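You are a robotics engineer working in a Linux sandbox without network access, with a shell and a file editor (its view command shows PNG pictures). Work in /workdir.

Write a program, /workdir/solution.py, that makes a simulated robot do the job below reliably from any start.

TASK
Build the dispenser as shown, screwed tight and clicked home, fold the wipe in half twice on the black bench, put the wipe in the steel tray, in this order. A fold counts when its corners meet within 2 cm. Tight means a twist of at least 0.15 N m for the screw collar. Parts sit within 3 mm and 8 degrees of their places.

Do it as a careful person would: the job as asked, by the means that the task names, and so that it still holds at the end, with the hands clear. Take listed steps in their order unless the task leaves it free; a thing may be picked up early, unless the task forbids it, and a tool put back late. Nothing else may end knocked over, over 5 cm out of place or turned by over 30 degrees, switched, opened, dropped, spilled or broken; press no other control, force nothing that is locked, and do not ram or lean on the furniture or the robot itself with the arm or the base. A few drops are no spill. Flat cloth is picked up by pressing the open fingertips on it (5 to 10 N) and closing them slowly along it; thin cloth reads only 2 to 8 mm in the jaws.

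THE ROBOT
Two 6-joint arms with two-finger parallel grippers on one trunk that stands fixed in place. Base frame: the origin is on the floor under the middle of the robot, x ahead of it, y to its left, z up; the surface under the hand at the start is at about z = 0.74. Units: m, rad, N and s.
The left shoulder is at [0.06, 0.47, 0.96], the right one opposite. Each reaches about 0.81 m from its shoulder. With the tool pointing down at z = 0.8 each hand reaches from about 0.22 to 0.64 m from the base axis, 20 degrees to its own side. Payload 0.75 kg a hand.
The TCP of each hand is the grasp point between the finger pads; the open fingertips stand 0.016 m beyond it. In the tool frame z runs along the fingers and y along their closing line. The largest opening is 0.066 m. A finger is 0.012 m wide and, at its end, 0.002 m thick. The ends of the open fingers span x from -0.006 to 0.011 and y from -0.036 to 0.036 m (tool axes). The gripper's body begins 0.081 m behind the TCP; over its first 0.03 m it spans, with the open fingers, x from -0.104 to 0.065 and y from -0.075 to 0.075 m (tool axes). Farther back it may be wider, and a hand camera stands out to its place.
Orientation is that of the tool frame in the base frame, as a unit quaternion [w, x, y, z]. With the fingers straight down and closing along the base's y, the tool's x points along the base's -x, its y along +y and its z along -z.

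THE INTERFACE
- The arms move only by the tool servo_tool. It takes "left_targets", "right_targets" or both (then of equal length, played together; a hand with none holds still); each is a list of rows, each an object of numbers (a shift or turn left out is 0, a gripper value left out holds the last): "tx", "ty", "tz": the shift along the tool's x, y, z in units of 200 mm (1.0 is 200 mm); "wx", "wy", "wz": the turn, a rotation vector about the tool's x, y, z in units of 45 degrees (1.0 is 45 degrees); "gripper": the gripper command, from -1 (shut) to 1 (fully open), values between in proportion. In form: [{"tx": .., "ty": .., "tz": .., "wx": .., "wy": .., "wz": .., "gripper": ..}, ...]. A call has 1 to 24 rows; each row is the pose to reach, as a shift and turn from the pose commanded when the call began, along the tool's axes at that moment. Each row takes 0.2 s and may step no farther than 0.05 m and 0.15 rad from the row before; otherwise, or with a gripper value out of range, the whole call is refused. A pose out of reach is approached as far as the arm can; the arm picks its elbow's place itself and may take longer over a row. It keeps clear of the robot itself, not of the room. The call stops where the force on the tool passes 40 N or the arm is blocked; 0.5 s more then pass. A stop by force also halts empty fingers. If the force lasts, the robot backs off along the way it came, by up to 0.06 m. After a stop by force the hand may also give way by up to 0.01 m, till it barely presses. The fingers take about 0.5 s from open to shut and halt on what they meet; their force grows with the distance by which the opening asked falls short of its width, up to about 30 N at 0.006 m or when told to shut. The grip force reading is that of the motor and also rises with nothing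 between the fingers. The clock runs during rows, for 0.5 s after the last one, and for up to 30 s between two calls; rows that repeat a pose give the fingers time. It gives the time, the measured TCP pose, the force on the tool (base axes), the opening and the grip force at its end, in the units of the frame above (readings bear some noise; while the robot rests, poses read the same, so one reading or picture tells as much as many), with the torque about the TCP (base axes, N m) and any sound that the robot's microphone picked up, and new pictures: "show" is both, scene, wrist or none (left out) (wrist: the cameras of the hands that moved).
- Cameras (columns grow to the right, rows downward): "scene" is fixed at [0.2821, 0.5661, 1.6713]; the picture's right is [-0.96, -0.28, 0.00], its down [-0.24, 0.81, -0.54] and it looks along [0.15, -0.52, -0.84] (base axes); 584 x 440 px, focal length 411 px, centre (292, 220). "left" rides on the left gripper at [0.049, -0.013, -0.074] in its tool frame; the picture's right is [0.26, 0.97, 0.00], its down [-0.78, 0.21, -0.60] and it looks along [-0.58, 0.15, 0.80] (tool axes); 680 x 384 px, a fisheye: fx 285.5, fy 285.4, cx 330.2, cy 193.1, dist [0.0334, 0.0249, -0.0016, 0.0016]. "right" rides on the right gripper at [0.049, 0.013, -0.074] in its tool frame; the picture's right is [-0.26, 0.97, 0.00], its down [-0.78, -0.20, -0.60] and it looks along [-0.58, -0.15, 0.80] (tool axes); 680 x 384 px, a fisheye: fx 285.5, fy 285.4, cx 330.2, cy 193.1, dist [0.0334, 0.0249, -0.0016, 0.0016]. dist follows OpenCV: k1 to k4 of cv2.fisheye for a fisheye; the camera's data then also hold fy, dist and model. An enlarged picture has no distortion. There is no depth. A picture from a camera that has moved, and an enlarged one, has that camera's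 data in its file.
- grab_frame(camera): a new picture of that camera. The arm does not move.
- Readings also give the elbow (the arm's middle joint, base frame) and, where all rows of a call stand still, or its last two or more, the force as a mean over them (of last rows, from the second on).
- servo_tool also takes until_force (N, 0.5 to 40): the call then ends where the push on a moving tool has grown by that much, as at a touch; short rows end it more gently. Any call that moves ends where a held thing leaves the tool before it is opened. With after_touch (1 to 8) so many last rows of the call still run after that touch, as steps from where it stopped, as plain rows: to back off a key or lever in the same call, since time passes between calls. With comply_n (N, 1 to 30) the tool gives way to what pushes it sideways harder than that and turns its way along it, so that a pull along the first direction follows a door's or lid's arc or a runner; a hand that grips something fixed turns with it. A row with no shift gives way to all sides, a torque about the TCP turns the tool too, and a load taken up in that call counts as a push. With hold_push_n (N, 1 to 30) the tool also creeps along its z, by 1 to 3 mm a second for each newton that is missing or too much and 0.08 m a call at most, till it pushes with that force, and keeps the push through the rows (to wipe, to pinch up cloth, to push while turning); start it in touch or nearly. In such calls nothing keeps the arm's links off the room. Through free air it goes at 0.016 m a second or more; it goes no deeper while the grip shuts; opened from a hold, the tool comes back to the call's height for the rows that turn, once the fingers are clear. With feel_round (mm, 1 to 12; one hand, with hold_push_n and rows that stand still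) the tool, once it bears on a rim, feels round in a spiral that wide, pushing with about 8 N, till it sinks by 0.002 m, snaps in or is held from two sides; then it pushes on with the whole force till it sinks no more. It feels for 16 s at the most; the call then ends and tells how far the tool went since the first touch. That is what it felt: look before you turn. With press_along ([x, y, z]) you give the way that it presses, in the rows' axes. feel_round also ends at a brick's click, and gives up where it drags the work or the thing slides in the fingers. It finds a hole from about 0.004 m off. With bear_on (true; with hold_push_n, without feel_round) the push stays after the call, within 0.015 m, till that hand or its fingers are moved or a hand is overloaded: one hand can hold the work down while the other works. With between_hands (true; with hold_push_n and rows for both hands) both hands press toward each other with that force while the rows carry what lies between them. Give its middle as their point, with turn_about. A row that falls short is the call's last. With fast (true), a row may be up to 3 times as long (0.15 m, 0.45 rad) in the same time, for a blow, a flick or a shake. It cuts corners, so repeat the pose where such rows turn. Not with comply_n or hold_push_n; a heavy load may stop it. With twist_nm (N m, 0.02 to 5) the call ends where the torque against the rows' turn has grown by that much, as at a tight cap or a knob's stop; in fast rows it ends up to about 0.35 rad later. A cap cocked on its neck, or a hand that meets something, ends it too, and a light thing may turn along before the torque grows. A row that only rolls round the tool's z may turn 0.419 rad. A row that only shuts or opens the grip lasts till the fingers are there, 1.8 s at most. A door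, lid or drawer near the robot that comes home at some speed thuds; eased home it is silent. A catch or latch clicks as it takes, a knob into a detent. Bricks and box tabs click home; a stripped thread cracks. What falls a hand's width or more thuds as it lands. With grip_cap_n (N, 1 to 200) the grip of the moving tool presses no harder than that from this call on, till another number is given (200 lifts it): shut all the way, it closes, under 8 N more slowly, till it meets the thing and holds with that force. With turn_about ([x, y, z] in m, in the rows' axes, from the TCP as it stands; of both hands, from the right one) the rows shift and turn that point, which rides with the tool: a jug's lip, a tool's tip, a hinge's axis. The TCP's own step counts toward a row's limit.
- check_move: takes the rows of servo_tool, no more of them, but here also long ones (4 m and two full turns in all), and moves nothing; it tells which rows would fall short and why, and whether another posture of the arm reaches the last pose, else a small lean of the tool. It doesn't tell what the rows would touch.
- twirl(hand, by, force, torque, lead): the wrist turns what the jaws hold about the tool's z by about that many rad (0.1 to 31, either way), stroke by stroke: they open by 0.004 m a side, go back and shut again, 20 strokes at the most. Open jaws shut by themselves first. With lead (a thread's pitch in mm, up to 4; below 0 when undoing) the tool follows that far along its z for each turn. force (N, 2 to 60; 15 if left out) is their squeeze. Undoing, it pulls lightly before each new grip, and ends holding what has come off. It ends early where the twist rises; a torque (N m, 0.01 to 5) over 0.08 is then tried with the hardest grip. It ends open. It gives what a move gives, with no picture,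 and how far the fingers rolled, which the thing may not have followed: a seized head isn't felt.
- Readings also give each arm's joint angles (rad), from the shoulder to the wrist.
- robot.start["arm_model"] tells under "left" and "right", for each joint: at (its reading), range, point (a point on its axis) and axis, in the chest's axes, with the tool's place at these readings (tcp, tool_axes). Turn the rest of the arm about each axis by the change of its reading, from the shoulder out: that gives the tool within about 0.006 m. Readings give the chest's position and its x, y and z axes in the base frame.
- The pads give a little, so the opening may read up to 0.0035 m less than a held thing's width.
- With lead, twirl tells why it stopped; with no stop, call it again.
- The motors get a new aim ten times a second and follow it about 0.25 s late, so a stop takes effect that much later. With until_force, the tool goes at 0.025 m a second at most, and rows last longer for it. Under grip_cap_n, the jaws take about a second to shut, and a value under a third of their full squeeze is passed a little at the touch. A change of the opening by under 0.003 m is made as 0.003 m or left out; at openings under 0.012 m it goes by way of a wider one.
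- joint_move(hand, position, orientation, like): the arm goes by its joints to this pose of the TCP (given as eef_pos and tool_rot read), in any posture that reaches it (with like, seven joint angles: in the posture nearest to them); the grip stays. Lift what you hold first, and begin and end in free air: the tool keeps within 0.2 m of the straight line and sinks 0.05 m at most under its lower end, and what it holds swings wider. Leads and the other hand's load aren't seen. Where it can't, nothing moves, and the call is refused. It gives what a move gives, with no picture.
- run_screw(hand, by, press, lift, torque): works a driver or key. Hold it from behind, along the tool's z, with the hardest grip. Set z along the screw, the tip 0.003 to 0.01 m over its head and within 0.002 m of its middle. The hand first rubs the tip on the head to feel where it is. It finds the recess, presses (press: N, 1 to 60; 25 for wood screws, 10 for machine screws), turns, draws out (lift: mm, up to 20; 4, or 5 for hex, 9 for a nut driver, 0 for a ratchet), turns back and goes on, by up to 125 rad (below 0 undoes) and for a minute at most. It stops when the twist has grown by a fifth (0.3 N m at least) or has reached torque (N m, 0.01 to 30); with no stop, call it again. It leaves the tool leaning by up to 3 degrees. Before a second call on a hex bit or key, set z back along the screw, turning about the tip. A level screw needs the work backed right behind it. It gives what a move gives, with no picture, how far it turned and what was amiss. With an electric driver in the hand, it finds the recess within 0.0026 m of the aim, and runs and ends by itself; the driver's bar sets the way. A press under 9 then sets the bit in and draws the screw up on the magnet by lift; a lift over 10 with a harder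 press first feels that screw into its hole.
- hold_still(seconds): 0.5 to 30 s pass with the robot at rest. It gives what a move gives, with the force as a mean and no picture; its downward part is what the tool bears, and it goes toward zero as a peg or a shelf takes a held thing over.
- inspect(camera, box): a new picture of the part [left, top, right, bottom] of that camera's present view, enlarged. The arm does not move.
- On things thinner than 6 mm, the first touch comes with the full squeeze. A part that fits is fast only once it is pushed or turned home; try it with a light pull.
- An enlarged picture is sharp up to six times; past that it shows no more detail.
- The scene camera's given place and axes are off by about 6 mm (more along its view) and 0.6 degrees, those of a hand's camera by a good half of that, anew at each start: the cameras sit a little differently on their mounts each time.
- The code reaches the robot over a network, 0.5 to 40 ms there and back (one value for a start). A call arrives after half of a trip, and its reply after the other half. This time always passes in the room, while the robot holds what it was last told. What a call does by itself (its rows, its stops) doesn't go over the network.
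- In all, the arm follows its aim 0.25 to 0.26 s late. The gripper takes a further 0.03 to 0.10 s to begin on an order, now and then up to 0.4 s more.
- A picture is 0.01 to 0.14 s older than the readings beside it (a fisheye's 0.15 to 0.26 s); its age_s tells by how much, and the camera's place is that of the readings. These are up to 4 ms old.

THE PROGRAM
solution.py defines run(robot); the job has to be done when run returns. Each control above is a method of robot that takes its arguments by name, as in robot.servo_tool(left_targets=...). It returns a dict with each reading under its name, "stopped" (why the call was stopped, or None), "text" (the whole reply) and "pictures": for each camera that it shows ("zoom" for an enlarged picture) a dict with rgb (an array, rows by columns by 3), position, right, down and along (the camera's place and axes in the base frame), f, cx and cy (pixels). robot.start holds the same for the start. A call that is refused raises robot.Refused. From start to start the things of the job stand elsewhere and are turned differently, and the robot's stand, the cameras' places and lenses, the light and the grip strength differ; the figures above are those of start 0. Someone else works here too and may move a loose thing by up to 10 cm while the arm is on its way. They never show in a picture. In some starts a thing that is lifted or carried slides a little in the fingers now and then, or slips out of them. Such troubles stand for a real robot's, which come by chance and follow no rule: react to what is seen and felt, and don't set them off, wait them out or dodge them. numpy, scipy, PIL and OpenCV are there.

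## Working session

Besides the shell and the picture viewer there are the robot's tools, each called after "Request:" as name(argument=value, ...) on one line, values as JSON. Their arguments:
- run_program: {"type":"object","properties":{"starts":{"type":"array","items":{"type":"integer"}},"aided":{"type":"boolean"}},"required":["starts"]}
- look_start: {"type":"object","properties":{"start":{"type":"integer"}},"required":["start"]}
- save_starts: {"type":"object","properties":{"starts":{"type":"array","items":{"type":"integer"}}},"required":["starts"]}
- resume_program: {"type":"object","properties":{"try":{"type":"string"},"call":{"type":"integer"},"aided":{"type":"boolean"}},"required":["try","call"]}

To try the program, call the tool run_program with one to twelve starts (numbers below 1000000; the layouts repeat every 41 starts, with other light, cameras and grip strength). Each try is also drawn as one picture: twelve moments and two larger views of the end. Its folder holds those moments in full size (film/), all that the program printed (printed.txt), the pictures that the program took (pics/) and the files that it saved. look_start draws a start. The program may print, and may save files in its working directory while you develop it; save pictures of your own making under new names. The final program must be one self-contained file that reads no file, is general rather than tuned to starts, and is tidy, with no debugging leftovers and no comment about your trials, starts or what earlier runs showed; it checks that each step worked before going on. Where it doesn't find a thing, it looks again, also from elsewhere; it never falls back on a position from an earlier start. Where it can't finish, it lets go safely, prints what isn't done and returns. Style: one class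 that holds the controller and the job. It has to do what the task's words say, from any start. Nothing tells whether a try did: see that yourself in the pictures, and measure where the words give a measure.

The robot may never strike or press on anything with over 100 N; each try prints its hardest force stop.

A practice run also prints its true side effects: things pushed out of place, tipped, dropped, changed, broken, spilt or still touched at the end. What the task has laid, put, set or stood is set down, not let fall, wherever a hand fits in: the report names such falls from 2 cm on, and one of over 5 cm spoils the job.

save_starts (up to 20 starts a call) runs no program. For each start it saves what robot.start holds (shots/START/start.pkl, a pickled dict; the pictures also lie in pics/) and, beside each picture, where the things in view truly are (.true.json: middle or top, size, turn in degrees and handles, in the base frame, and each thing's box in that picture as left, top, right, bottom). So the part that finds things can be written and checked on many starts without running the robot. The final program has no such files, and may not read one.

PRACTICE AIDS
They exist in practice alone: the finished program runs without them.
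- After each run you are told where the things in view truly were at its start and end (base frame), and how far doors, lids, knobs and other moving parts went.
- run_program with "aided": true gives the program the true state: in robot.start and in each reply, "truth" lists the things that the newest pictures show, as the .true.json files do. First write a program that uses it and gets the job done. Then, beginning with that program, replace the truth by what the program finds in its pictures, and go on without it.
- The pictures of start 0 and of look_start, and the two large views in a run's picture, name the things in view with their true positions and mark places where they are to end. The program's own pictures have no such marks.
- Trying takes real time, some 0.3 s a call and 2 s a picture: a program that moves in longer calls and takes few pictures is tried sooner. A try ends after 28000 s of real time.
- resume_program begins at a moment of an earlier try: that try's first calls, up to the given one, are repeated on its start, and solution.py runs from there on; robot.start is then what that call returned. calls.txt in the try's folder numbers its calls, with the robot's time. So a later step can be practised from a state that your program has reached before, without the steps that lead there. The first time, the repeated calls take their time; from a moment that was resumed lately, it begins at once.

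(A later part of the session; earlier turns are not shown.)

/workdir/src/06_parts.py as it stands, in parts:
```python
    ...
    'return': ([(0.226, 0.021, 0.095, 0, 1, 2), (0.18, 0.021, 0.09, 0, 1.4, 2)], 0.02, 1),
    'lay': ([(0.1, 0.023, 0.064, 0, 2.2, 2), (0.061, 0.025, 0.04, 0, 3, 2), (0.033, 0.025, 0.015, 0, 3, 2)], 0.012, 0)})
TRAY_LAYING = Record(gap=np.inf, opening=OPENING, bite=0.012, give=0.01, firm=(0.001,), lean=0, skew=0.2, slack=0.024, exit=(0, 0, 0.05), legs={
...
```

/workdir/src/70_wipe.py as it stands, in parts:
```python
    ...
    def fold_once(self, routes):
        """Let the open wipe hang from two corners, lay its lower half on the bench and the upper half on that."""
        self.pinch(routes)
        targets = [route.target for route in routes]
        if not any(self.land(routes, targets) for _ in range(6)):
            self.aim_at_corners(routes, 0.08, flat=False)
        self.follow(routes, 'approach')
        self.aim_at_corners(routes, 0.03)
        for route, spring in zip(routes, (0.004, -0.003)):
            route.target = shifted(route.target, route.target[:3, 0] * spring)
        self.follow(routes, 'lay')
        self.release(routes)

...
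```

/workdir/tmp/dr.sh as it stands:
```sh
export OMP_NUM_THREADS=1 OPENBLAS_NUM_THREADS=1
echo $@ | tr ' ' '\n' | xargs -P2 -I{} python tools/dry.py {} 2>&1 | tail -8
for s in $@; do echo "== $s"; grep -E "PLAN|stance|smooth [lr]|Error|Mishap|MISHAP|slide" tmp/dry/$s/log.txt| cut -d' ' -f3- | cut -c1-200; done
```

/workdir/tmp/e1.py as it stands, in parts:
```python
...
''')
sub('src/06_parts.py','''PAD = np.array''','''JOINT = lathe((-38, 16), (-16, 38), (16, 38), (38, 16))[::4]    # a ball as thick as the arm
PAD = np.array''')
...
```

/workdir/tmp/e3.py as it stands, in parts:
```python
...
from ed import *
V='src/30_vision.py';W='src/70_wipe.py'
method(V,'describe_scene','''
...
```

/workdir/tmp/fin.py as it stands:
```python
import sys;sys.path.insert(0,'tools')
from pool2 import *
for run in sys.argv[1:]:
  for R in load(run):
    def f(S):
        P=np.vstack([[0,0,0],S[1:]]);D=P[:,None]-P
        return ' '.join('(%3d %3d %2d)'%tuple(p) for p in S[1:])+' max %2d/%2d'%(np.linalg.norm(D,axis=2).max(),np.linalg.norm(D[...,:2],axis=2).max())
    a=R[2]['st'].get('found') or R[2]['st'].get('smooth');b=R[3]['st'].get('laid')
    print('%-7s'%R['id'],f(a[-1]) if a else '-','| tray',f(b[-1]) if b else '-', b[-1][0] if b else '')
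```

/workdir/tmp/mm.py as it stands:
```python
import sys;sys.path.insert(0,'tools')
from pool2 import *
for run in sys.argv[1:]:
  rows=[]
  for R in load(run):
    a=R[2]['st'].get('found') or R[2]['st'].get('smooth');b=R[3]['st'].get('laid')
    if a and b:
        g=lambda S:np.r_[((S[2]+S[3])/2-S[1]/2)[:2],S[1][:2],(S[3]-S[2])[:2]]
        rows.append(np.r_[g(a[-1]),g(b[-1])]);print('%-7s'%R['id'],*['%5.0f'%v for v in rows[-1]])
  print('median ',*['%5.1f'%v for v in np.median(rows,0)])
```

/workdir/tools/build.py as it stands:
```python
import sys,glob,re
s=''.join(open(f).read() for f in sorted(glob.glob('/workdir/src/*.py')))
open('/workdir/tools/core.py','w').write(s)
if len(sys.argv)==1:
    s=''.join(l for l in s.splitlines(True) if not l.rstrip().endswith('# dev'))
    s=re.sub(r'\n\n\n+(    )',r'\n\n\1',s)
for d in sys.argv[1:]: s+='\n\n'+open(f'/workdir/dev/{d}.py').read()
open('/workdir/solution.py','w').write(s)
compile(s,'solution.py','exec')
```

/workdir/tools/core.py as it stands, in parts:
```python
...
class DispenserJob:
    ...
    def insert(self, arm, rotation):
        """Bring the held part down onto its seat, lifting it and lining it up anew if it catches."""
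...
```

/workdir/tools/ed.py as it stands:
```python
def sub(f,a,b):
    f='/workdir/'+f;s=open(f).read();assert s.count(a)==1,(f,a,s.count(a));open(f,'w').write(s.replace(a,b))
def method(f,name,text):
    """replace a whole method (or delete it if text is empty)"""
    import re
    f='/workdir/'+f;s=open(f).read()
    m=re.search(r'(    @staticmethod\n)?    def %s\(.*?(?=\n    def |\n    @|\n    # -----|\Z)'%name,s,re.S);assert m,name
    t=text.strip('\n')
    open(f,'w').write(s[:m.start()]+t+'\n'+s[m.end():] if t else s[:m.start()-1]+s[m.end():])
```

```bash
cd /workdir && cat > tmp/e.py <<'EOF'
import sys;sys.path.insert(0,'tools')
from ed import *
W='src/70_wipe.py';P='src/06_parts.py'
sub(P,"(0.061, 0.025, 0.04, 0, 3, 2), (0.033, 0.025, 0.015","(0.059, 0.026, 0.04, 0, 3, 2), (0.031, 0.026, 0.015")
sub(W,"(0.004, -0.003)","(0.002, -0.003)")
EOF
python tmp/e.py; python tools/build.py cache util cloth_util spy2 cloth19 && time bash tmp/dr.sh 3 9 2>&1 | grep -vE "^stance" | head -30;  python tools/build.py util cloth_util spy2 full1
```

```text
Trying again: the wipe is not in the tray.
Not done: put the wipe in the tray, because the wipe is not in the tray.
Done: look over the bench.
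Done: build the dispenser.
Done: fold the wipe twice.
Trying again: the wipe is not in the tray.
Trying again: the wipe is not in the tray.
Not done: put the wipe in the tray, because the wipe is not in the tray.
== 3
PLAN 1 34.3 l3.7 r0.9 ((568 118 0) (306 -34 0) (378 -159 0) (641 -8 0))
PLAN 2 26.5 l7.9 r10.9 ((451 50 0) (524 -75 0) (393 -151 0) (320 -25 0))
smooth left 0.5877 [ 150.  -259.8   -0. ]
PLAN 3 2.0 r0.6 
MISHAP the wipe is not in the tray
PLAN 3 2.0 r0.6 
MISHAP the wipe is not in the tray
PLAN 3 2.0 r0.6 
MISHAP the wipe is not in the tray
== 9
PLAN 1 30.4 l1.6 r0.9 ((526 187 0) (312 -27 0) (414 -129 0) (628 85 0))
PLAN 2 25.1 l7.2 r11.8 ((430 92 0) (533 -11 0) (426 -118 0) (323 -15 0))
smooth left 0.5106 [ 141.4 -141.4   -0. ]
PLAN 3 1.8 r0.6 
MISHAP the wipe is not in the tray
PLAN 3 1.8 r0.6 
MISHAP the wipe is not in the tray
PLAN 3 1.8 r0.6 
MISHAP the wipe is not in the tray
real	1m25.372s
user	2m25.326s
sys	0m1.426s
```

Request:
run_program(starts=[20,21,22,23,24,25,26,27,28,29,30,95], aided=true)

```text
start 20: the program ran to its end; ended at 579 s after 349 calls; force stops 0; side effects: none; picture: runs/042_start20/film.png
truly, at the start (base frame, m): dispenser bottle middle [0.466, 0.384, 0.783], turned 20.0 degrees; dispenser pump middle [0.54, 0.303, 0.752], turned -65.0 degrees; travel lock sleeve middle [0.464, 0.068, 0.752], turned 76.0 degrees; screw collar middle [0.461, 0.177, 0.747], turned 30.0 degrees; pump dish middle [0.416, 0.297, 0.75], turned 110.0 degrees; dust cover middle [0.671, 0.152, 0.747], turned 17.0 degrees; wipe middle [0.565, -0.144, 0.74], its own corners [[0.402, 0.007, 0.741], [0.414, -0.295, 0.741], [0.718, -0.289, 0.741], [0.706, 0.013, 0.741]], 100% lying open; black bench top [0.702,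 -0.1, 0.74], turned -90.0 degrees; tray top [0.56, -0.435, 0.744], turned -90.0 degrees; pump stand middle [0.685, 0.29, 0.779], turned -90.0 degrees
truly, at the end (base frame, m): dispenser bottle middle [0.565, 0.145, 0.787], turned 0.0 degrees; dispenser pump middle [0.564, 0.146, 0.814], turned 22.0 degrees; travel lock sleeve middle [0.564, 0.145, 0.848], turned 60.0 degrees; screw collar middle [0.565, 0.145, 0.828], turned 52.0 degrees; pump dish middle [0.564, 0.146, 0.874], turned 29.0 degrees; dust cover middle [0.671, 0.152, 0.747], turned 17.0 degrees; wipe middle [0.565, -0.144, 0.74], its own corners [[0.402, 0.007, 0.741], [0.414, -0.295, 0.741], [0.718, -0.289, 0.741], [0.706, 0.013, 0.741]], 100% lying open; black bench top [0.702, -0.1, 0.74], turned -90.0 degrees; tray top [0.56, -0.435, 0.744], turned -90.0 degrees; steel tray middle [0.56, -0.435, 0.751], turned -90.0 degrees; pump stand middle [0.685, 0.29, 0.779], turned -90.0 degrees
Done: look over the bench.
Trying again: the bottle has been moved.
Trying again: the cover can't be reached where it is.
Trying again: the cover can't be reached where it is.
Trying again: the cover can't be reached where it is.
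Trying again: the cover can't be reached where it is.
Trying again: the cover can't be reached where it is.
Not done: build the dispenser, fold the wipe twice, put the wipe in the tray, because the cover can't be reached where it is.

start 21: the program ran to its end; ended at 925 s after 556 calls; force stops 0; side effects: none; picture: runs/042_start21/film.png
truly, at the start (base frame, m): dispenser bottle middle [0.558, 0.497, 0.783], turned 65.0 degrees; dispenser pump middle [0.299, 0.17, 0.752], turned 63.0 degrees; travel lock sleeve middle [0.627, 0.26, 0.752], turned 103.0 degrees; screw collar middle [0.326, 0.387, 0.747], turned -77.0 degrees; pump dish middle [0.407, 0.472, 0.75], turned 33.0 degrees; dust cover middle [0.406, 0.38, 0.747], turned -77.0 degrees; wipe middle [0.44, -0.042, 0.74], its own corners [[0.271, 0.102, 0.741], [0.296, -0.2, 0.741], [0.599, -0.18, 0.741], [0.574, 0.121, 0.741]], 100% lying open; black bench top [0.552, 0.0, 0.74], turned -90.0 degrees; tray top [0.41, -0.335, 0.744], turned -90.0 degrees; pump stand middle [0.535, 0.39, 0.779], turned -90.0 degrees; steel tray middle [0.41, -0.335, 0.751], turned -90.0 degrees
truly, at the end (base frame, m): dispenser bottle middle [0.414, 0.245, 0.787], turned -1.0 degrees; travel lock sleeve middle [0.413, 0.245, 0.848], turned 180.0 degrees; screw collar middle [0.414, 0.245, 0.828], turned -104.0 degrees; dust cover middle [0.414, 0.245, 0.885], turned -108.0 degrees; wipe middle [0.402, -0.348, 0.751], its own corners [[0.459, -0.267, 0.747], [0.467, -0.279, 0.757], [0.461, -0.264, 0.753], [0.458, -0.264, 0.745]], 25% lying open; tray top [0.41, -0.335, 0.744], turned -90.0 degrees; steel tray middle [0.41, -0.335, 0.751], turned -90.0 degrees; pump stand middle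 [0.535, 0.39, 0.779], turned -90.0 degrees
Done: look over the bench.
Done: build the dispenser.
Done: fold the wipe twice.
Done: put the wipe in the tray.

start 22: the program ran to its end; ended at 1097 s after 654 calls; force stops 1, the hardest at 40 N; side effects: none; picture: runs/042_start22/film.png
truly, at the start (base frame, m): dispenser bottle middle [0.404, 0.109, 0.783], turned -110.0 degrees; dispenser pump middle [0.512, 0.207, 0.752], turned 128.0 degrees; travel lock sleeve middle [0.481, 0.333, 0.752], turned -125.0 degrees; screw collar middle [0.542, 0.311, 0.747], turned -26.0 degrees; pump dish middle [0.359, 0.332, 0.75], turned 42.0 degrees; dust cover middle [0.367, 0.217, 0.747], turned 57.0 degrees; wipe middle [0.5, -0.138, 0.74], its own corners [[0.309, -0.025, 0.741], [0.385, -0.318, 0.741], [0.681, -0.247, 0.741], [0.604, 0.046, 0.741]], 100% lying open; black bench top [0.652, -0.15, 0.74], turned -90.0 degrees; tray top [0.51, -0.485, 0.744], turned -90.0 degrees; pump stand middle [0.635, 0.24, 0.779], turned -90.0 degrees
truly, at the end (base frame, m): dispenser bottle middle [0.516, 0.095, 0.787], turned -90.0 degrees; travel lock sleeve middle [0.517, 0.096, 0.848], turned -97.0 degrees; screw collar middle [0.516, 0.095, 0.828], turned -35.0 degrees; dust cover middle [0.516, 0.096, 0.885], turned 94.0 degrees; wipe middle [0.502, -0.489, 0.75], its own corners [[0.559, -0.404, 0.758], [0.551, -0.409, 0.754], [0.557, -0.41, 0.754], [0.551, -0.392, 0.745]], 27% lying open; black bench top [0.652, -0.15, 0.74], turned -90.0 degrees; tray top [0.51, -0.485, 0.744], turned -90.0 degrees; steel tray middle [0.51, -0.485, 0.751], turned -90.0 degrees; pump stand middle [0.635, 0.24, 0.779], turned -90.0 degrees
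Done: look over the bench.
Done: build the dispenser.
Done: fold the wipe twice.
Done: put the wipe in the tray.

start 23: the program ran to its end; ended at 594 s after 366 calls; force stops 0; side effects: none; picture: runs/042_start23/film.png
truly, at the start (base frame, m): dispenser bottle middle [0.668, 0.289, 0.783], turned -155.0 degrees; dispenser pump middle [0.33, 0.31, 0.752], turned 164.0 degrees; travel lock sleeve middle [0.496, 0.09, 0.752], turned 34.0 degrees; screw collar middle [0.319, 0.201, 0.747], turned 113.0 degrees; pump dish middle [0.349, 0.116, 0.75], turned 159.0 degrees; dust cover middle [0.406, 0.333, 0.747], turned -179.0 degrees; wipe middle [0.43, -0.197, 0.74], its own corners [[0.265, -0.048, 0.741], [0.282, -0.35, 0.741], [0.585, -0.34, 0.741], [0.569, -0.037, 0.741]], 100% lying open; black bench top [0.552, -0.15, 0.74], turned -90.0 degrees; tray top [0.41, -0.485, 0.744], turned -90.0 degrees; pump stand middle [0.535, 0.24, 0.779], turned -90.0 degrees; dispenser leaflet middle [0.711, -0.034, 0.873], turned -97.0 degrees
truly, at the end (base frame, m): dispenser bottle middle [0.415, 0.096, 0.787], turned 90.0 degrees; dispenser pump middle [0.415, 0.097, 0.814], turned 79.0 degrees; travel lock sleeve middle [0.415, 0.097, 0.848], turned 12.0 degrees; screw collar middle [0.415, 0.096, 0.828], turned 95.0 degrees; pump dish middle [0.415, 0.097, 0.874], turned -177.0 degrees; dust cover middle [0.415, 0.097, 0.885], turned -163.0 degrees; wipe middle [0.43, -0.197, 0.74], its own corners [[0.265, -0.048, 0.741], [0.282, -0.35, 0.741], [0.585, -0.34, 0.741], [0.569, -0.037, 0.741]], 100% lying open; black bench top [0.552, -0.15, 0.74], turned -90.0 degrees; tray top [0.41, -0.485, 0.744], turned -90.0 degrees;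 steel tray middle [0.41, -0.485, 0.751], turned -90.0 degrees; pump stand middle [0.535, 0.24, 0.779], turned -90.0 degrees; plug-in silencer middle [0.5, 0.762, 0.766], turned -90.0 degrees; suction cup middle [0.5, 0.806, 0.768], turned -90.0 degrees
Done: look over the bench.
Done: build the dispenser.
solution.py:379: RuntimeWarning: invalid value encountered in arccos
  a = zenith - np.arccos((upper ** 2 + reach ** 2 - fore ** 2) / (2 * upper * reach))
solution.py:380: RuntimeWarning: invalid value encountered in arccos
  b = zenith + np.arccos((fore ** 2 + reach ** 2 - upper ** 2) / (2 * fore * reach))
 target, route.style.gap, [spot], yaws, leans, costs, before=before)  # dev
  File "solution.py", line 1802, in stance
    best = costs.argmin()
ValueError: attempt to get argmin of an empty sequence

start 24: the program ran to its end; ended at 893 s after 540 calls; force stops 0; side effects: none; picture: runs/042_start24/film.png
truly, at the start (base frame, m): dispenser bottle middle [0.392, 0.225, 0.783], turned 53.0 degrees; dispenser pump middle [0.469, 0.396, 0.752], turned 14.0 degrees; travel lock sleeve middle [0.302, 0.275, 0.752], turned -175.0 degrees; screw collar middle [0.349, 0.356, 0.747], turned 104.0 degrees; pump dish middle [0.568, 0.287, 0.75], turned -4.0 degrees; dust cover middle [0.573, 0.188, 0.747], turned 169.0 degrees; wipe middle [0.421, 0.004, 0.74], its own corners [[0.269, 0.166, 0.741], [0.26, -0.136, 0.741], [0.563, -0.152, 0.741], [0.573, 0.151, 0.741]], 100% lying open; black bench top [0.602, 0.0, 0.74], turned -90.0 degrees; tray top [0.46, -0.335, 0.744], turned -90.0 degrees; pump stand middle [0.585, 0.39, 0.779], turned -90.0 degrees; steel tray middle [0.46, -0.335, 0.751], turned -90.0 degrees; dispenser leaflet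 middle [0.826, 0.116, 0.873], turned -86.0 degrees
truly, at the end (base frame, m): dispenser bottle middle [0.464, 0.244, 0.787], turned 89.0 degrees; travel lock sleeve middle [0.465, 0.244, 0.848], turned -160.0 degrees; screw collar middle [0.464, 0.244, 0.828], turned 80.0 degrees; dust cover middle [0.464, 0.245, 0.885], turned 170.0 degrees; wipe middle [0.452, -0.348, 0.75], its own corners [[0.513, -0.275, 0.745], [0.513, -0.264, 0.752], [0.503, -0.259, 0.751], [0.508, -0.271, 0.745]], 26% lying open; tray top [0.46, -0.335, 0.744], turned -90.0 degrees; steel tray middle [0.46, -0.335, 0.751], turned -90.0 degrees; pump stand middle [0.585, 0.39, 0.779], turned -90.0 degrees
Done: look over the bench.
Done: build the dispenser.
Done: fold the wipe twice.
Done: put the wipe in the tray.

start 25: the program ran to its end; ended at 198 s after 117 calls; force stops 0; side effects: none; picture: runs/042_start25/film.png
truly, at the start (base frame, m): dispenser bottle middle [0.488, 0.254, 0.783], turned 80.0 degrees; dispenser pump middle [0.377, 0.314, 0.752], turned -43.0 degrees; travel lock sleeve middle [0.656, 0.404, 0.752], turned 176.0 degrees; screw collar middle [0.487, 0.396, 0.747], turned -94.0 degrees; pump dish middle [0.319, 0.156, 0.75], turned -49.0 degrees; dust cover middle [0.632, 0.137, 0.747], turned -117.0 degrees; wipe middle [0.44, -0.123, 0.74], its own corners [[0.261, 0.008, 0.741], [0.308, -0.291, 0.741], [0.609, -0.249, 0.741], [0.562, 0.05, 0.741]], 100% lying open; black bench top [0.602, -0.1, 0.74], turned -90.0 degrees; tray top [0.46, -0.435, 0.744], turned -90.0 degrees; pump stand middle [0.585, 0.29, 0.779], turned -90.0 degrees; steel tray middle [0.46, -0.435, 0.751], turned -90.0 degrees
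truly, at the end (base frame, m): dispenser bottle middle [0.459, 0.293, 0.766], turned -77.0 degrees; dispenser pump middle [0.377, 0.314, 0.752], turned -43.0 degrees; travel lock sleeve middle [0.656, 0.404, 0.752], turned 176.0 degrees; screw collar middle [0.487, 0.396, 0.747], turned -94.0 degrees; pump dish middle [0.319, 0.156, 0.75], turned -49.0 degrees; dust cover middle [0.632, 0.137, 0.747], turned -117.0 degrees; wipe middle [0.44, -0.123, 0.74], its own corners [[0.261, 0.008, 0.741], [0.308, -0.291, 0.741], [0.609, -0.249, 0.741], [0.562, 0.05, 0.741]], 100% lying open; black bench top [0.602, -0.1, 0.74], turned -90.0 degrees; tray top [0.46, -0.435, 0.744], turned -90.0 degrees; steel tray middle [0.46, -0.435, 0.751], turned -90.0 degrees; pump stand middle [0.585, 0.29, 0.779], turned -90.0 degrees; plug-in silencer middle [0.55, 0.812, 0.766], turned -90.0 degrees
Done: look over the bench.
Trying again: the bottle slipped out of the fingers.
Trying again: the bottle has been moved.
Trying again: the bottle has been moved.
Trying again: the bottle has been moved.
Trying again: the bottle has been moved.
Not done: build the dispenser, fold the wipe twice, put the wipe in the tray, because the bottle has been moved.

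start 26: the program ran to its end; ended at 988 s after 605 calls; force stops 0; side effects: none; picture: runs/042_start26/film.png
truly, at the start (base frame, m): dispenser bottle middle [0.665, 0.406, 0.783], turned -22.0 degrees; dispenser pump middle [0.647, 0.273, 0.752], turned 4.0 degrees; travel lock sleeve middle [0.508, 0.356, 0.752], turned 85.0 degrees; screw collar middle [0.518, 0.495, 0.747], turned -75.0 degrees; pump dish middle [0.37, 0.267, 0.75], turned -145.0 degrees; dust cover middle [0.44, 0.397, 0.747], turned 129.0 degrees; wipe middle [0.445, -0.028, 0.74], its own corners [[0.281, 0.122, 0.741], [0.295, -0.18, 0.741], [0.599, -0.172, 0.741], [0.585, 0.13, 0.741]], 100% lying open; black bench top [0.602, 0.0, 0.74], turned -90.0 degrees; tray top [0.46, -0.335, 0.744], turned -90.0 degrees; pump stand middle [0.585, 0.39, 0.779], turned -90.0 degrees
truly, at the end (base frame, m): dust cover middle [0.465, 0.245, 0.885], turned 108.0 degrees; wipe middle [0.449, -0.342, 0.749], its own corners [[0.505, -0.254, 0.75], [0.492, -0.253, 0.751], [0.488, -0.254, 0.751], [0.502, -0.253, 0.745]], 26% lying open; black bench top [0.602, 0.0, 0.74], turned -90.0 degrees; tray top [0.46, -0.335, 0.744], turned -90.0 degrees; steel tray middle [0.46, -0.335, 0.751], turned -90.0 degrees; pump stand middle [0.585, 0.39, 0.779], turned -90.0 degrees
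Done: look over the bench.
Done: build the dispenser.
Done: fold the wipe twice.
Done: put the wipe in the tray.

start 27: the program ran to its end; ended at 797 s after 525 calls; force stops 0; side effects: none; picture: runs/042_start27/film.png
truly, at the start (base frame, m): dispenser bottle middle [0.608, 0.285, 0.783], turned -85.0 degrees; dispenser pump middle [0.554, 0.532, 0.752], turned 72.0 degrees; travel lock sleeve middle [0.481, 0.445, 0.752], turned 51.0 degrees; screw collar middle [0.746, 0.455, 0.747], turned -53.0 degrees; pump dish middle [0.408, 0.4, 0.75], turned 107.0 degrees; dust cover middle [0.649, 0.139, 0.747], turned -102.0 degrees; wipe middle [0.529, -0.046, 0.741], its own corners [[0.356, 0.093, 0.741], [0.39, -0.207, 0.741], [0.692, -0.18, 0.741], [0.656, 0.116, 0.758]], 100% lying open; black bench top [0.602, 0.0, 0.74], turned -90.0 degrees; tray top [0.46, -0.335, 0.744], turned -90.0 degrees; pump stand middle [0.585, 0.39, 0.779], turned -90.0 degrees
truly, at the end (base frame, m): dispenser bottle middle [0.465, 0.245, 0.787], turned -90.0 degrees; dispenser pump middle [0.465, 0.246, 0.814], turned -23.0 degrees; travel lock sleeve middle [0.464, 0.246, 0.848], turned 13.0 degrees; screw collar middle [0.465, 0.245, 0.828], turned -145.0 degrees; pump dish middle [0.465, 0.246, 0.874], turned 91.0 degrees; dust cover middle [0.465, 0.246, 0.885], turned 177.0 degrees; wipe middle [0.411, 0.163, 0.75], its own corners [[0.309, 0.285, 0.741], [0.347, -0.016, 0.741], [0.564, 0.169, 0.742], [0.384, 0.318, 0.741]], 57% lying open; tray top [0.46, -0.335, 0.744], turned -90.0 degrees; steel tray middle [0.46, -0.335, 0.751], turned -90.0 degrees; pump stand middle [0.585, 0.39, 0.779], turned -90.0 degrees
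Done: look over the bench.
Done: build the dispenser.
Not done: fold the wipe twice, put the wipe in the tray, because the wipe doesn't lie flat and square.

start 28: the program ran to its end; ended at 1082 s after 677 calls; force stops 0; side effects: none; picture: runs/042_start28/film.png
truly, at the start (base frame, m): dispenser bottle middle [0.348, 0.598, 0.783], turned 156.0 degrees; dispenser pump middle [0.34, 0.385, 0.752], turned -34.0 degrees; travel lock sleeve middle [0.429, 0.567, 0.752], turned -47.0 degrees; screw collar middle [0.491, 0.342, 0.747], turned -27.0 degrees; dust cover middle [0.308, 0.268, 0.747], turned 169.0 degrees; wipe middle [0.483, 0.027, 0.74], its own corners [[0.314, 0.171, 0.741], [0.339, -0.13, 0.741], [0.642, -0.112, 0.741], [0.617, 0.19, 0.741]], 100% lying open; black bench top [0.552, 0.05, 0.74], turned -90.0 degrees; tray top [0.41, -0.285, 0.744], turned -90.0 degrees; pump stand middle [0.535, 0.44, 0.779], turned -90.0 degrees; steel tray middle [0.41, -0.285, 0.751], turned -90.0 degrees; dispenser leaflet middle [0.738, 0.146, 0.873], turned -88.0 degrees
truly, at the end (base frame, m): dispenser bottle middle [0.416, 0.295, 0.787], turned 90.0 degrees; travel lock sleeve middle [0.417, 0.294, 0.848], turned -89.0 degrees; screw collar middle [0.416, 0.295, 0.828], turned -49.0 degrees; dust cover middle [0.416, 0.294, 0.885], turned -141.0 degrees; wipe middle [0.4, -0.282, 0.749], its own corners [[0.458, -0.198, 0.751], [0.463, -0.203, 0.759], [0.455, -0.201, 0.757], [0.453, -0.2, 0.745]], 26% lying open; tray top [0.41, -0.285, 0.744], turned -90.0 degrees; pump stand middle [0.535, 0.44, 0.779], turned -90.0 degrees; steel tray middle [0.41, -0.285, 0.751], turned -90.0 degrees
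Done: look over the bench.
Done: build the dispenser.
Done: fold the wipe twice.
Done: put the wipe in the tray.

start 29: the program ran to its end; ended at 1249 s after 781 calls; force stops 0; side effects: none; picture: runs/042_start29/film.png
truly, at the start (base frame, m): dispenser bottle middle [0.352, 0.34, 0.783], turned -113.0 degrees; dispenser pump middle [0.555, 0.19, 0.752], turned 45.0 degrees; travel lock sleeve middle [0.619, 0.366, 0.752], turned 110.0 degrees; screw collar middle [0.405, 0.218, 0.747], turned -47.0 degrees; pump dish middle [0.567, 0.078, 0.75], turned 120.0 degrees; dust cover middle [0.326, 0.167, 0.747], turned 179.0 degrees; wipe middle [0.446, -0.132, 0.74], its own corners [[0.276, 0.011, 0.741], [0.303, -0.29, 0.741], [0.606, -0.27, 0.741], [0.58, 0.032, 0.741]], 100% lying open; black bench top [0.602, -0.1, 0.74], turned -90.0 degrees; tray top [0.46, -0.435, 0.744], turned -90.0 degrees; pump stand middle [0.585, 0.29, 0.779], turned -90.0 degrees
truly, at the end (base frame, m): dispenser bottle middle [0.465, 0.145, 0.787], turned 179.0 degrees; travel lock sleeve middle [0.466, 0.144, 0.848], turned 77.0 degrees; screw collar middle [0.465, 0.145, 0.828], turned -108.0 degrees; pump dish middle [0.466, 0.144, 0.874], turned 127.0 degrees; dust cover middle [0.466, 0.144, 0.885], turned 176.0 degrees; wipe middle [0.456, -0.447, 0.75], its own corners [[0.518, -0.361, 0.753], [0.513, -0.366, 0.752], [0.501, -0.373, 0.754], [0.511, -0.361, 0.746]], 26% lying open; black bench top [0.602, -0.1, 0.74], turned -90.0 degrees; tray top [0.46, -0.435, 0.744], turned -90.0 degrees; steel tray middle [0.46, -0.435, 0.751], turned -90.0 degrees; pump stand middle [0.585, 0.29, 0.779], turned -90.0 degrees
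Done: look over the bench.
Done: build the dispenser.
Done: fold the wipe twice.
Done: put the wipe in the tray.

start 30: the program ran to its end; ended at 908 s after 531 calls; force stops 0; side effects: none; picture: runs/042_start30/film.png
truly, at the start (base frame, m): dispenser bottle middle [0.476, 0.553, 0.783], turned -10.0 degrees; dispenser pump middle [0.287, 0.537, 0.752], turned -28.0 degrees; travel lock sleeve middle [0.6, 0.452, 0.752], turned 43.0 degrees; screw collar middle [0.396, 0.513, 0.747], turned -126.0 degrees; pump dish middle [0.329, 0.383, 0.75], turned 22.0 degrees; dust cover middle [0.575, 0.291, 0.747], turned 109.0 degrees; wipe middle [0.424, 0.011, 0.74], its own corners [[0.251, 0.15, 0.741], [0.284, -0.15, 0.741], [0.587, -0.123, 0.741], [0.554, 0.178, 0.741]], 100% lying open; black bench top [0.552, 0.05, 0.74], turned -90.0 degrees; tray top [0.41, -0.285, 0.744], turned -90.0 degrees; pump stand middle [0.535, 0.44, 0.779], turned -90.0 degrees; steel tray middle [0.41, -0.285, 0.751], turned -90.0 degrees
truly, at the end (base frame, m): dispenser bottle middle [0.415, 0.296, 0.787], turned -91.0 degrees; travel lock sleeve middle [0.415, 0.296, 0.848], turned 32.0 degrees; screw collar middle [0.415, 0.296, 0.828], turned -177.0 degrees; dust cover middle [0.416, 0.296, 0.885], turned 91.0 degrees; wipe middle [0.396, -0.294, 0.75], its own corners [[0.447, -0.203, 0.752], [0.448, -0.206, 0.756], [0.447, -0.22, 0.754], [0.445, -0.207, 0.746]], 25% lying open; black bench top [0.552, 0.05, 0.74], turned -90.0 degrees; tray top [0.41, -0.285, 0.744], turned -90.0 degrees; pump stand middle [0.535, 0.44, 0.779], turned -90.0 degrees; steel tray middle [0.41, -0.285, 0.751], turned -90.0 degrees
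Done: look over the bench.
Done: build the dispenser.
Done: fold the wipe twice.
Done: put the wipe in the tray.

start 95: the program ran to its end; ended at 1135 s after 708 calls; force stops 0; side effects: none; picture: runs/042_start95/film.png
truly, at the start (base frame, m): dispenser bottle middle [0.567, 0.309, 0.783], turned 61.0 degrees; dispenser pump middle [0.657, 0.096, 0.752], turned 50.0 degrees; travel lock sleeve middle [0.425, 0.389, 0.752], turned 105.0 degrees; screw collar middle [0.656, 0.394, 0.747], turned 179.0 degrees; pump dish middle [0.446, 0.088, 0.75], turned -73.0 degrees; dust cover middle [0.434, 0.177, 0.747], turned -101.0 degrees; wipe middle [0.525, -0.128, 0.74], its own corners [[0.361, 0.021, 0.741], [0.376, -0.281, 0.741], [0.68, -0.271, 0.741], [0.664, 0.031, 0.741]], 100% lying open; black bench top [0.702, -0.1, 0.74], turned -90.0 degrees; tray top [0.56, -0.435, 0.744], turned -90.0 degrees; steel tray middle [0.56, -0.435, 0.751], turned -90.0 degrees; pump stand middle [0.685, 0.29, 0.779], turned -90.0 degrees
truly, at the end (base frame, m): dispenser bottle middle [0.564, 0.145, 0.787], turned 0.0 degrees; travel lock sleeve middle [0.564, 0.145, 0.848], turned 146.0 degrees; screw collar middle [0.564, 0.145, 0.828], turned 130.0 degrees; dust cover middle [0.564, 0.145, 0.885], turned -151.0 degrees; wipe middle [0.563, -0.44, 0.75], its own corners [[0.526, -0.34, 0.749], [0.523, -0.36, 0.751], [0.52, -0.359, 0.754], [0.517, -0.342, 0.746]], 27% lying open; black bench top [0.702, -0.1, 0.74], turned -90.0 degrees; tray top [0.56, -0.435, 0.744], turned -90.0 degrees; steel tray middle [0.56, -0.435, 0.751], turned -90.0 degrees; pump stand middle [0.685, 0.29, 0.779], turned -90.0 degrees
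Done: look over the bench.
Trying again: the bottle has been moved.
Trying again: the dish has not snapped home.
Done: build the dispenser.
Done: fold the wipe twice.
Done: put the wipe in the tray.
```

```bash
cd /workdir; python tmp/fin.py 042; python tmp/mm.py 042 | tail -1; cat src/50_plan.py; sed -n 1,215p src/60_build.py
```

```text
042/20  - | tray - 
042/21  (  2  -4  1) ( -4   6 12) ( -4 -14  4) max 21/20 | tray (  0   3  2) ( -5  16 12) ( -3   0  8) max 20/16 [11.  1.  1.]
042/22  ( -6   3 10) ( -2   7  8) ( -8  10  6) max 14/12 | tray ( -6  13 13) (  3  17  9) ( -3  19  9) max 21/19 [ 18. -11.   1.]
042/23  - | tray - 
042/24  ( -5   0  0) (-10 -14  6) ( -4 -21  4) max 21/21 | tray ( -4   5  0) ( -7  -7  7) (  2 -13  6) max 19/18 [2. 1. 1.]
042/25  - | tray - 
042/26  ( -1  -1  3) (  8 -12  4) (  6 -14  4) max 15/15 | tray ( -3   1  5) ( 10  -2  6) ( 14  -1  6) max 17/17 [ 14. -10.   1.]
042/27  - | tray - 
042/28  ( -6  -6  2) (-11   1  8) ( -6  -2  7) max 13/11 | tray ( -5  -1  6) ( -9   5 14) ( -2   1 12) max 17/10 [18. -8.  1.]
042/29  (-10  -5  2) ( -8   0 10) (  8   9  8) max 23/22 | tray ( -7   1  7) ( -1   5  6) ( 12  10  8) max 21/21 [7. 0. 2.]
042/30  ( -3  -7  2) ( -6  -6  9) ( -4  -3 11) max 12/ 8 | tray ( -3  -4  6) ( -3   0 10) (  1  13  8) max 17/17 [24. -4.  2.]
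042/95  ( -6   5  3) ( 13   9  2) (  7   9  6) max 19/19 | tray ( -4   8  3) ( 16   9  5) ( 16   6  8) max 20/20 [-13.  17.   2.]
median   -2.8   0.8  -5.5  -2.5   1.0  -1.0   1.8   5.0  -4.0   2.0   4.0  -1.0

    # ------------------------------------------------------------------ keeping clear

    def obstacles(self, *spared):
        """Points on all that stands on the bench, but for the named things."""
        return np.vstack([ROBOT_STAND] + [apply(T, form.skin) for form, T in self.others(*spared) if form.bodies])

    @staticmethod
    def hand_points(T, opening):
        return apply(T, np.vstack([PALM_SKIN] + [(FINGER_SKIN + Y * opening / 2) * [1, side, 1] for side in (1, -1)]))

    def clearance(self, arm, T, opening, cloud, held=None):
        """Least room between the points and the arm at this pose, with what it holds; the palm keeps 8 mm more."""
        local = apply(inverse(T), cloud)
        local = local[norm(local + Z * 0.07) < 0.21]
        beside = local[norm(local + Z * 0.03) < 0.11]
        beside[:, 1] = np.abs(beside[:, 1]) - opening / 2
        tests = [(planes, local, 0.008) for planes in PALM_FACES] + [(planes, beside, 0) for planes in FINGER_FACES]
        rooms = [(points @ planes[:, :3].T + planes[:, 3]).max(1).min() - more for planes, points, more in tests if len(points)]
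        if held and len(local):
            inside, corners = apply(inverse(held.pose), local), held.form.corners
            rooms.append(np.maximum(corners.min(0) - inside, inside - corners.max(0)).max(1).min())
            rooms.append(apply(T @ held.pose, corners)[:, 2].min() - BENCH)
        q = self.joints(arm, T)
        forearm = -heading(q[0]) * np.sin(q[1] + q[2]) - Z * np.cos(q[1] + q[2])
        high = cloud[cloud[:, 2] > BENCH + 0.06] - apply(T, -Z * arm.lengths[2])
        rooms.append(norm(high - np.outer(np.clip(high @ forearm, 0, arm.lengths[1]), forearm)).min() - 0.045)
        return min(0.04, apply(T, np.vstack(PALM))[:, 2].min() - BENCH - 0.006, *rooms)

    def travel(self, arm, goal, opening=None):
        """Go to a pose in free air, over what stands in the way."""
        self.anchor(arm)
        other = self.left if arm is self.right else self.right
        start, cloud = self.tool(arm), np.vstack([self.obstacles(), self.hand_points(self.tool(other), other.width)])
        width = arm.width if opening is None else max(arm.width, opening)
        wanted = min(0.02, *[self.clearance(arm, T, width, cloud, arm.held) - 0.003 for T in (start, goal)])
        top = max(start[2, 3], goal[2, 3])
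        detours = [[]] + [[shifted(T, Z * (top + rise - T[2, 3]) - X * back * (T[0, 3] > 0.45)) for T in (start, goal)]
                          for rise, back in ((0, 0), (0.04, 0), (0.08, 0), (0.04, 0.06), (0.12, 0), (0.12, 0.08))]
        best = (-np.inf, None)
        for detour in detours:
            stops = [start] + [T for T in detour if min(norm((T - end)[:3, 3]) for end in (start, goal)) > 0.004] + [goal]
            path = np.vstack([self.line(arm, b, a) for a, b in zip(stops, stops[1:])])
            poses = [self.tool(arm, q) for q in path]
            room = min(self.clearance(arm, T, width, cloud, arm.held) - 0.05 * max(0, self.strain(arm, T) - 1.2) for T in poses)
            if room > best[0]:
                best = (room, path)
            if room >= wanted:
                break
        return self.drive([(arm, best[1], opening)], relax=True)

    def effort(self, arm, T, opening, cloud, rise):
        """Cost of coming down to a pose from so far above it; infinite if the arm can't or would hit something."""
        above = shifted(T, Z * rise)
        strain = max(self.strain(arm, T), self.strain(arm, above))
        if strain >= 1:
            return np.inf
        room = min(self.clearance(arm, shifted(T, Z * up), opening, cloud) for up in {0, min(0.012, rise), rise})
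        return np.inf if room < 0.0005 else 2 * strain ** 2 + 0.005 / room

    # ------------------------------------------------------------------ choosing grasps

    @staticmethod
    def grasp(height, roll, pitch):
        """The tool's pose in a part's frame: across its diameter at a height, pitched away from its axis."""
        R = turn(Z * roll) @ turn(Y * pitch) @ downward(0)
        return pose(Z * height - R @ PAD, R)

    def wipe_corners(self):
        return np.array([[*self.places[f'corner {i}'].pose[:2, 3], BENCH] for i in range(4)])

    def over_wipe(self, T):
        return cv2.pointPolygonTest(self.wipe_corners()[:, :2].astype(np.float32), T[:2, 3].tolist(), True) > -0.02

    def off_bench(self, T, opening):
        """The pose, raised if the fingertips would come too near the bench or could catch the wipe."""
        tips = apply(T, block((-1, 9), (-500 * opening - 2, 500 * opening + 2), (16,)))
        return shifted(T, Z * max(0, BENCH + (0.0065 if self.over_wipe(T) else 0.003) - tips[:, 2].min()))

    def plan_transfer(self, arm, name, grip, source, targets, rise, upright):
        """The best way to take a part from its pose to one of the target poses, or None.

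        upright tells how much it matters that the tool stays near the part's axis.
        """
        height, span = grip
        opening, cloud = min(OPENING, span + 0.015), self.obstacles(name)
        level = azimuth(source[2, :3]) if abs(source[2, 2]) < 0.98 else azimuth(source[:3, :3].T @ (source[:3, 3] - arm.shoulder))
        options = []
        for pitch in np.radians(np.arange(-150, 151, 10)):
            end_on = 0.8 * np.exp(-((pitch - 0.5) / 0.22) ** 2)     # seen along its axis, a part's tilt doesn't show
            for roll in level + np.arange(24) * np.pi / 12:
                T = self.off_bench(source @ self.grasp(height, roll, pitch), opening)
                if T[2, 2] < -0.6 and self.strain(arm, T) < 1:
                    twist = abs(self.joints(arm, T)[5] - arm.q[5])
                    cost = upright * pitch ** 2 + end_on + np.arccos(-T[2, 2]) ** 2 + 3 * T[2, 1] ** 2 + 0.04 * twist
                    options.append((cost, roll, pitch, T))
        best, ends = Record(cost=np.inf), {}
        for cost, roll, pitch, T in sorted(options, key=lambda option: option[0]):
            if cost < best.cost:
                cost += self.effort(arm, T, opening, cloud, 0.05)
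            if cost >= best.cost:
                continue
            key = (roll if name == 'bottle' else 0.0, pitch)
            if key not in ends:
                poses = [target @ self.grasp(height, *key) for target in targets]
                ends[key] = [(self.effort(arm, end, opening, cloud, rise), end) for end in poses if end[2, 2] < -0.3]
            for effort, end in ends[key]:
                total = cost + effort + 0.04 * np.abs(self.joints(arm, end) - self.joints(arm, T))[3:].sum()
                if total < best.cost:
                    best = Record(cost=total, start=T, end=end, pitch=pitch, point=Z * height, span=span, opening=opening)
        return best if best.cost < np.inf else None

    # ------------------------------------------------------------------ close looks

    def hiders(self, arm, name, tool):
        """What may hide a thing from the hand at this pose; the parts on which it is stacked don't."""
        middle = apply(self.places[name].pose, self.places[name].form.middle)
        gaps = {other: middle - apply(place.pose, place.form.middle) for other, place in self.places.items()}
        below = [other for other, gap in gaps.items() if norm(gap[:2]) < 0.012 and gap[2] > 0 and other != 'nest']
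        return self.others(name, *below) + ([(arm.held.form, tool @ arm.held.pose)] if arm.held else [])

    def sight(self, arm, name, reach=0.012):
        """Take an enlarged look at a thing; gives its pose as seen from here, or None if it isn't at its place."""
        place = self.places[name]
        view = self.look(arm, apply(place.pose, place.form.corners))
        others = self.hiders(arm, name, self.tool(arm))
        start = self.search(view, place.form, [place.pose], reach, others)
        spread = np.minimum(np.hypot(place.spread, [0, 0, 0.001, 0.003, 0.003, 0]), [0.01] * 3 + [0.1] * 3)
        fit = self.fit([view], place.form, place.pose, spread, start, others=others)
        self.trace('sight ' + name, view, place.form, fit, place.pose, others)  # dev
        if fit.support < 0.45:
            return None
        seen = inverse(view.pose) @ fit.pose
        if norm(offset(place.pose, fit.pose, place.form.middle)[:3]) > 0.004:
            place = self.renew_place(name, fit.pose)
        self.note_sighting(view, place, fit.pose, 0.1 * fit.firmness, 0.1 * fit.pull)
        self.recalibrate([view], (6, 3))
        return view.pose @ seen

    def renew_place(self, name, T=None):
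        """A thing has been stirred or moved, so that earlier sightings no longer tell where it is."""
        place = self.places[name]
        T = place.pose if T is None else T
        return self.set_place(name, shifted(T, Z * (place.guess - T)[2, 3]), place.form, place.spread)

    def viewpoint(self, arm, name, poses):
        """The tool pose from which most of a thing is seen from near by, past the fingers and what they hold."""
        place, cloud = self.places[name], self.obstacles()

        def merit(T):
            views = [self.imagine(arm, shifted(T, 0.004 * heading(side))) for side in (0, 2.1, 4.2)]
            others = self.hiders(arm, name, T)
            count = min(len(self.edges(view, place.form, place.pose, others, count=40).points) for view in views)
            return (np.log(count + 1) - 3 * norm(apply(place.pose, place.form.middle) - T[:3, 3])
                    - 200 * max(0, 0.010 - self.clearance(arm, T, arm.width, cloud, arm.held))
                    - 10 * max(0, self.strain(arm, T) - 0.9))

        return max(poses, key=merit)

    def visit(self, arm, name, rotation):
        """Go and look at a thing, with the tool's axes as given."""
        place = self.places[name]
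        top = apply(place.pose, place.form.middle)
        top[2] = apply(place.pose, place.form.corners)[:, 2].max()
        spots = [(x, y, z) for z in (0.045, 0.08, 0.12) for y in (-0.004, -0.035) for x in (0.002, 0.022)]
        if arm.width < OPENING - 0.004:
            self.jaws(arm, OPENING)
        self.travel(arm, self.viewpoint(arm, name, [pose(top - rotation @ spot, rotation) for spot in spots]))
        return self.sight(arm, name)

    def check_held(self, arm):
        """Measure how the part sits in the fingers; tells whether it could be made out."""
        held = arm.held
        view = self.look(arm, apply(self.tool(arm) @ held.pose, held.form.corners))
        tool = self.tool(arm, view.q)
        guess, pivot = tool @ held.pose, apply(tool, PAD)
        best = Record(support=0.45, pose=None)
        for spin in (0, -0.1, 0.1, -0.2, 0.2, -0.3, 0.3) if held.form.sides > 1 else (0,):
            for tilt in (0, -0.2, 0.2, -0.4, 0.4):
                if best.support < 0.8:
                    spun = turned(guess, guess[:3, 2] * spin)
                    tries = [turned(spun, tool[:3, 1] * (tilt + more), pivot) for more in (0, -0.07, 0.07)]
                    start = self.search(view, held.form, tries, 0.01)
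                    fit = self.fit([view], held.form, guess, (0.004, 0.002, 0.004, 0.05, 0.15, 0.1), start, tool[:3, :3])
                    best = max(best, fit, key=lambda each: each.support)
        self.trace('held ' + held.name, view, held.form, fit if best.pose is None else best, guess)  # dev
        if best.pose is not None:
            held.pose = inverse(tool) @ best.pose
        return best.pose is not None

    # ------------------------------------------------------------------ things gone astray

    def lose(self, name, reason, last=None):
        """Give up a thing's place and with it the present attempt."""
        place = self.places.pop(name, None)
        self.missing[name] = place.pose[:3, 3] if last is None else last
        raise Mishap(f'the {name} {reason}')

    def check_grip(self, arm, reply):
        """End the attempt if the held part has left the fingers."""
        if arm.held and (arm.width < arm.held.span - 0.004 or 'left the tool' in str(reply['stopped'])):
            name, last = arm.held.name, self.tool(arm)[:3, 3]
            self.probe(name, 'slipped')  # dev
            self.let_go(arm, arm.held.opening)
            self.lose(name, 'slipped out of the fingers', last)

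    def find(self, name):
        """Look for a thing round the spot where it was last, then over all that side of the bench."""
        arm, views = self.left, []
        if name in self.missing:
            way = (self.missing[name] - arm.shoulder)[:2]
            spot = arm.shoulder[:2] + unit(way) * np.clip(norm(way) - 0.02, 0.3, 0.54)
            lean = np.clip((norm(way) - 0.42) * 2.2, 0.1, 0.6)
            views = self.tour(arm, [(*spot + 0.05 * side * heading(azimuth(way) + np.pi / 2)[:2], 0.9,
                                     azimuth(way) + 0.8 * side, lean, azimuth(way)) for side in (-1, 0, 1)])
            if self.locate(name, views, (self.missing[name], 0.14)):
                return
        if not self.locate(name, views + self.tour(arm, STATIONS['left']), PARTS_AREA):
            raise Mishap(f'the {name} is nowhere to be seen')

    def persist(self, step, *arguments, attempts=6):
        """Try a step till it works."""
        for attempt in range(1, attempts + 1):
            try:
                return step(*arguments)
            except Mishap as mishap:
                self.note('MISHAP', mishap)  # dev
                if attempt == attempts:
                    raise Unfinished(mishap) from None
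                print(f'Trying again: {mishap}.')

    # ------------------------------------------------------------------ handling parts

    def rise(self, arm, height):
        self.move(arm, shifted(self.tool(arm), Z * height), speed=0.015, free=False)

    def lower(self, arm, goal, heights):
        """Sink through these heights over a pose; gives the height reached, or that at which the hand is held up."""
        for height in heights:
            self.move(arm, shifted(goal, Z * height), speed=0.006, free=False, steady=True)
            reached = offset(goal, self.tool(arm), PAD)[2]
            self.note('lower', height, offset(goal, self.tool(arm), PAD)[:3], arm.force[2])  # dev
            if reached > height + 0.005:
                break
        return reached

    def pick(self, arm, name, plan):
        """Take a part off the bench by the planned grasp."""
        source, point = self.places[name].pose, plan.point
        self.note('plan', name, plan.cost, plan.pitch, self.joints(arm, plan.start), self.joints(arm, plan.end))  # dev
        seen = self.visit(arm, name, plan.start[:3, :3])
        if seen is None:
            self.lose(name, 'has been moved')
        shift = offset(source, seen, point)[:3]
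        if norm(shift) > 0.007:
            raise Mishap(f'the {name} has been moved')
        goal = self.off_bench(shifted(turned(plan.start, swing(source[:3, 2], seen[:3, 2]), apply(source, point)), shift),
                              plan.opening)
        self.travel(arm, shifted(goal, Z * 0.028), plan.opening)
        if self.lower(arm, goal, (0.012, 0)) < 0.005:
            self.settle(arm, goal, PAD, 0.0018)
            self.jaws(arm, 0, grip_cap_n=200)
        self.note('gripped', arm.width, offset(goal, self.tool(arm), PAD))  # dev
        if abs(arm.width - plan.span) > 0.0035:
            self.let_go(arm, plan.opening)
            self.lose(name, 'was not between the fingers')
        arm.held = Record(name=name, form=self.places.pop(name).form, pose=inverse(self.tool(arm)) @ seen,
                          span=plan.span, opening=plan.opening, source=goal)
        arm.held.pose[1, 3] -= apply(arm.held.pose, point)[1]
        self.rise(arm, 0.03 + STEPS[name].clear * (seen[2, 3] > BENCH + 0.06))

    def let_go(self, arm, opening):
        """Stop pushing, open the jaws and draw the hand clear."""
        arm.held = None
        self.ease(arm)
        self.jaws(arm, opening)
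        self.rise(arm, 0.035)

    def free_spots(self, arm, name):
        """The two roomiest spots, within easy reach, on the part of the bench where the parts stood."""
        grid = np.mgrid[0.25:0.7:0.02, -0.1:0.7:0.02].reshape(2, -1).T
        grid = grid[(np.c_[grid, np.ones(len(grid))] @ self.ground.T).max(1) < -0.01]
        cloud = np.vstack([self.obstacles(name), resample(self.wipe_corners(), 0.02)[0]])
        room = np.minimum(cKDTree(cloud[:, :2]).query(grid)[0], 0.12)
        merit = room - 0.25 * np.abs(norm(grid - arm.shoulder[:2]) - 0.42)
        first = grid[merit.argmax()]
        second = grid[(merit - (norm(grid - first) < 0.08)).argmax()]
        return [np.r_[first, BENCH], np.r_[second, BENCH]]

    def resting_poses(self, name, spot, yaws):
        """Poses in which a part lies on a spot of the bench, with room round it."""
        form, near = FORMS[name], cKDTree(self.obstacles(name)[:, :2])
        centred = shifted(form.rest, -apply(form.rest, form.middle) * [1, 1, 0])
        poses = [pose(spot, turn(Z * yaw)) @ centred @ pose(rotation=turn(Z * roll))
                 for yaw in yaws for roll in ((0, np.pi) if name == 'pump' else (0,))]
        return [T for T in poses if near.query(apply(T, form.skin)[:, :2])[0].min() > 0.02]

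    def set_down(self, arm, goal):
        """Put the held part on the bench with the tool at about this pose."""
        held = arm.held
        self.travel(arm, shifted(goal, Z * 0.03))
        self.check_held(arm)
        goal = shifted(goal, Z * (BENCH - apply(goal @ held.pose, held.form.corners)[:, 2].min()))
        self.lower(arm, self.off_bench(goal, arm.width), (0.01, -0.001))
        part = self.tool(arm) @ held.pose
        self.let_go(arm, held.opening)
        yaw = azimuth(part[:, 2 if held.name == 'pump' else 0])
        self.set_place(held.name, pose([*part[:2, 3], BENCH], turn(Z * yaw)) @ held.form.rest)

    def put_aside(self, arm):
        """Set the held part down where there is room."""
        held, cloud = arm.held, self.obstacles()
        poses = [target @ inverse(held.pose) for spot in self.free_spots(arm, held.name)
                 for target in self.resting_poses(held.name, spot, np.arange(12) * np.pi / 6)] + [held.source]
        costs = [min(self.effort(arm, self.off_bench(T, held.opening), held.opening, cloud, 0.04), 50)
                 + norm((T - held.source)[:3, 3]) + 20 * self.over_wipe(T) for T in poses]
        self.set_down(arm, poses[np.argmin(costs)])

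    def shift_part(self, arm, name, limit):
        """Move a part to where it is easier to take, if the grasp then costs less than the limit; tells whether it has."""
        yaws = np.arange(12) * np.pi / 6
        stops = [self.resting_poses(name, spot, group) for spot in self.free_spots(arm, name)
                 for group in (yaws[:, None] if name == 'pump' else [yaws])]
        onward = [(plan.cost, targets) for targets in stops if targets and (plan := self.plan_fitting(arm, name, targets[0]))]
        limit = min([limit] + [cost + 0.6 for cost, _ in onward])
        targets = [target for cost, group in onward if cost < limit for target in group]
```

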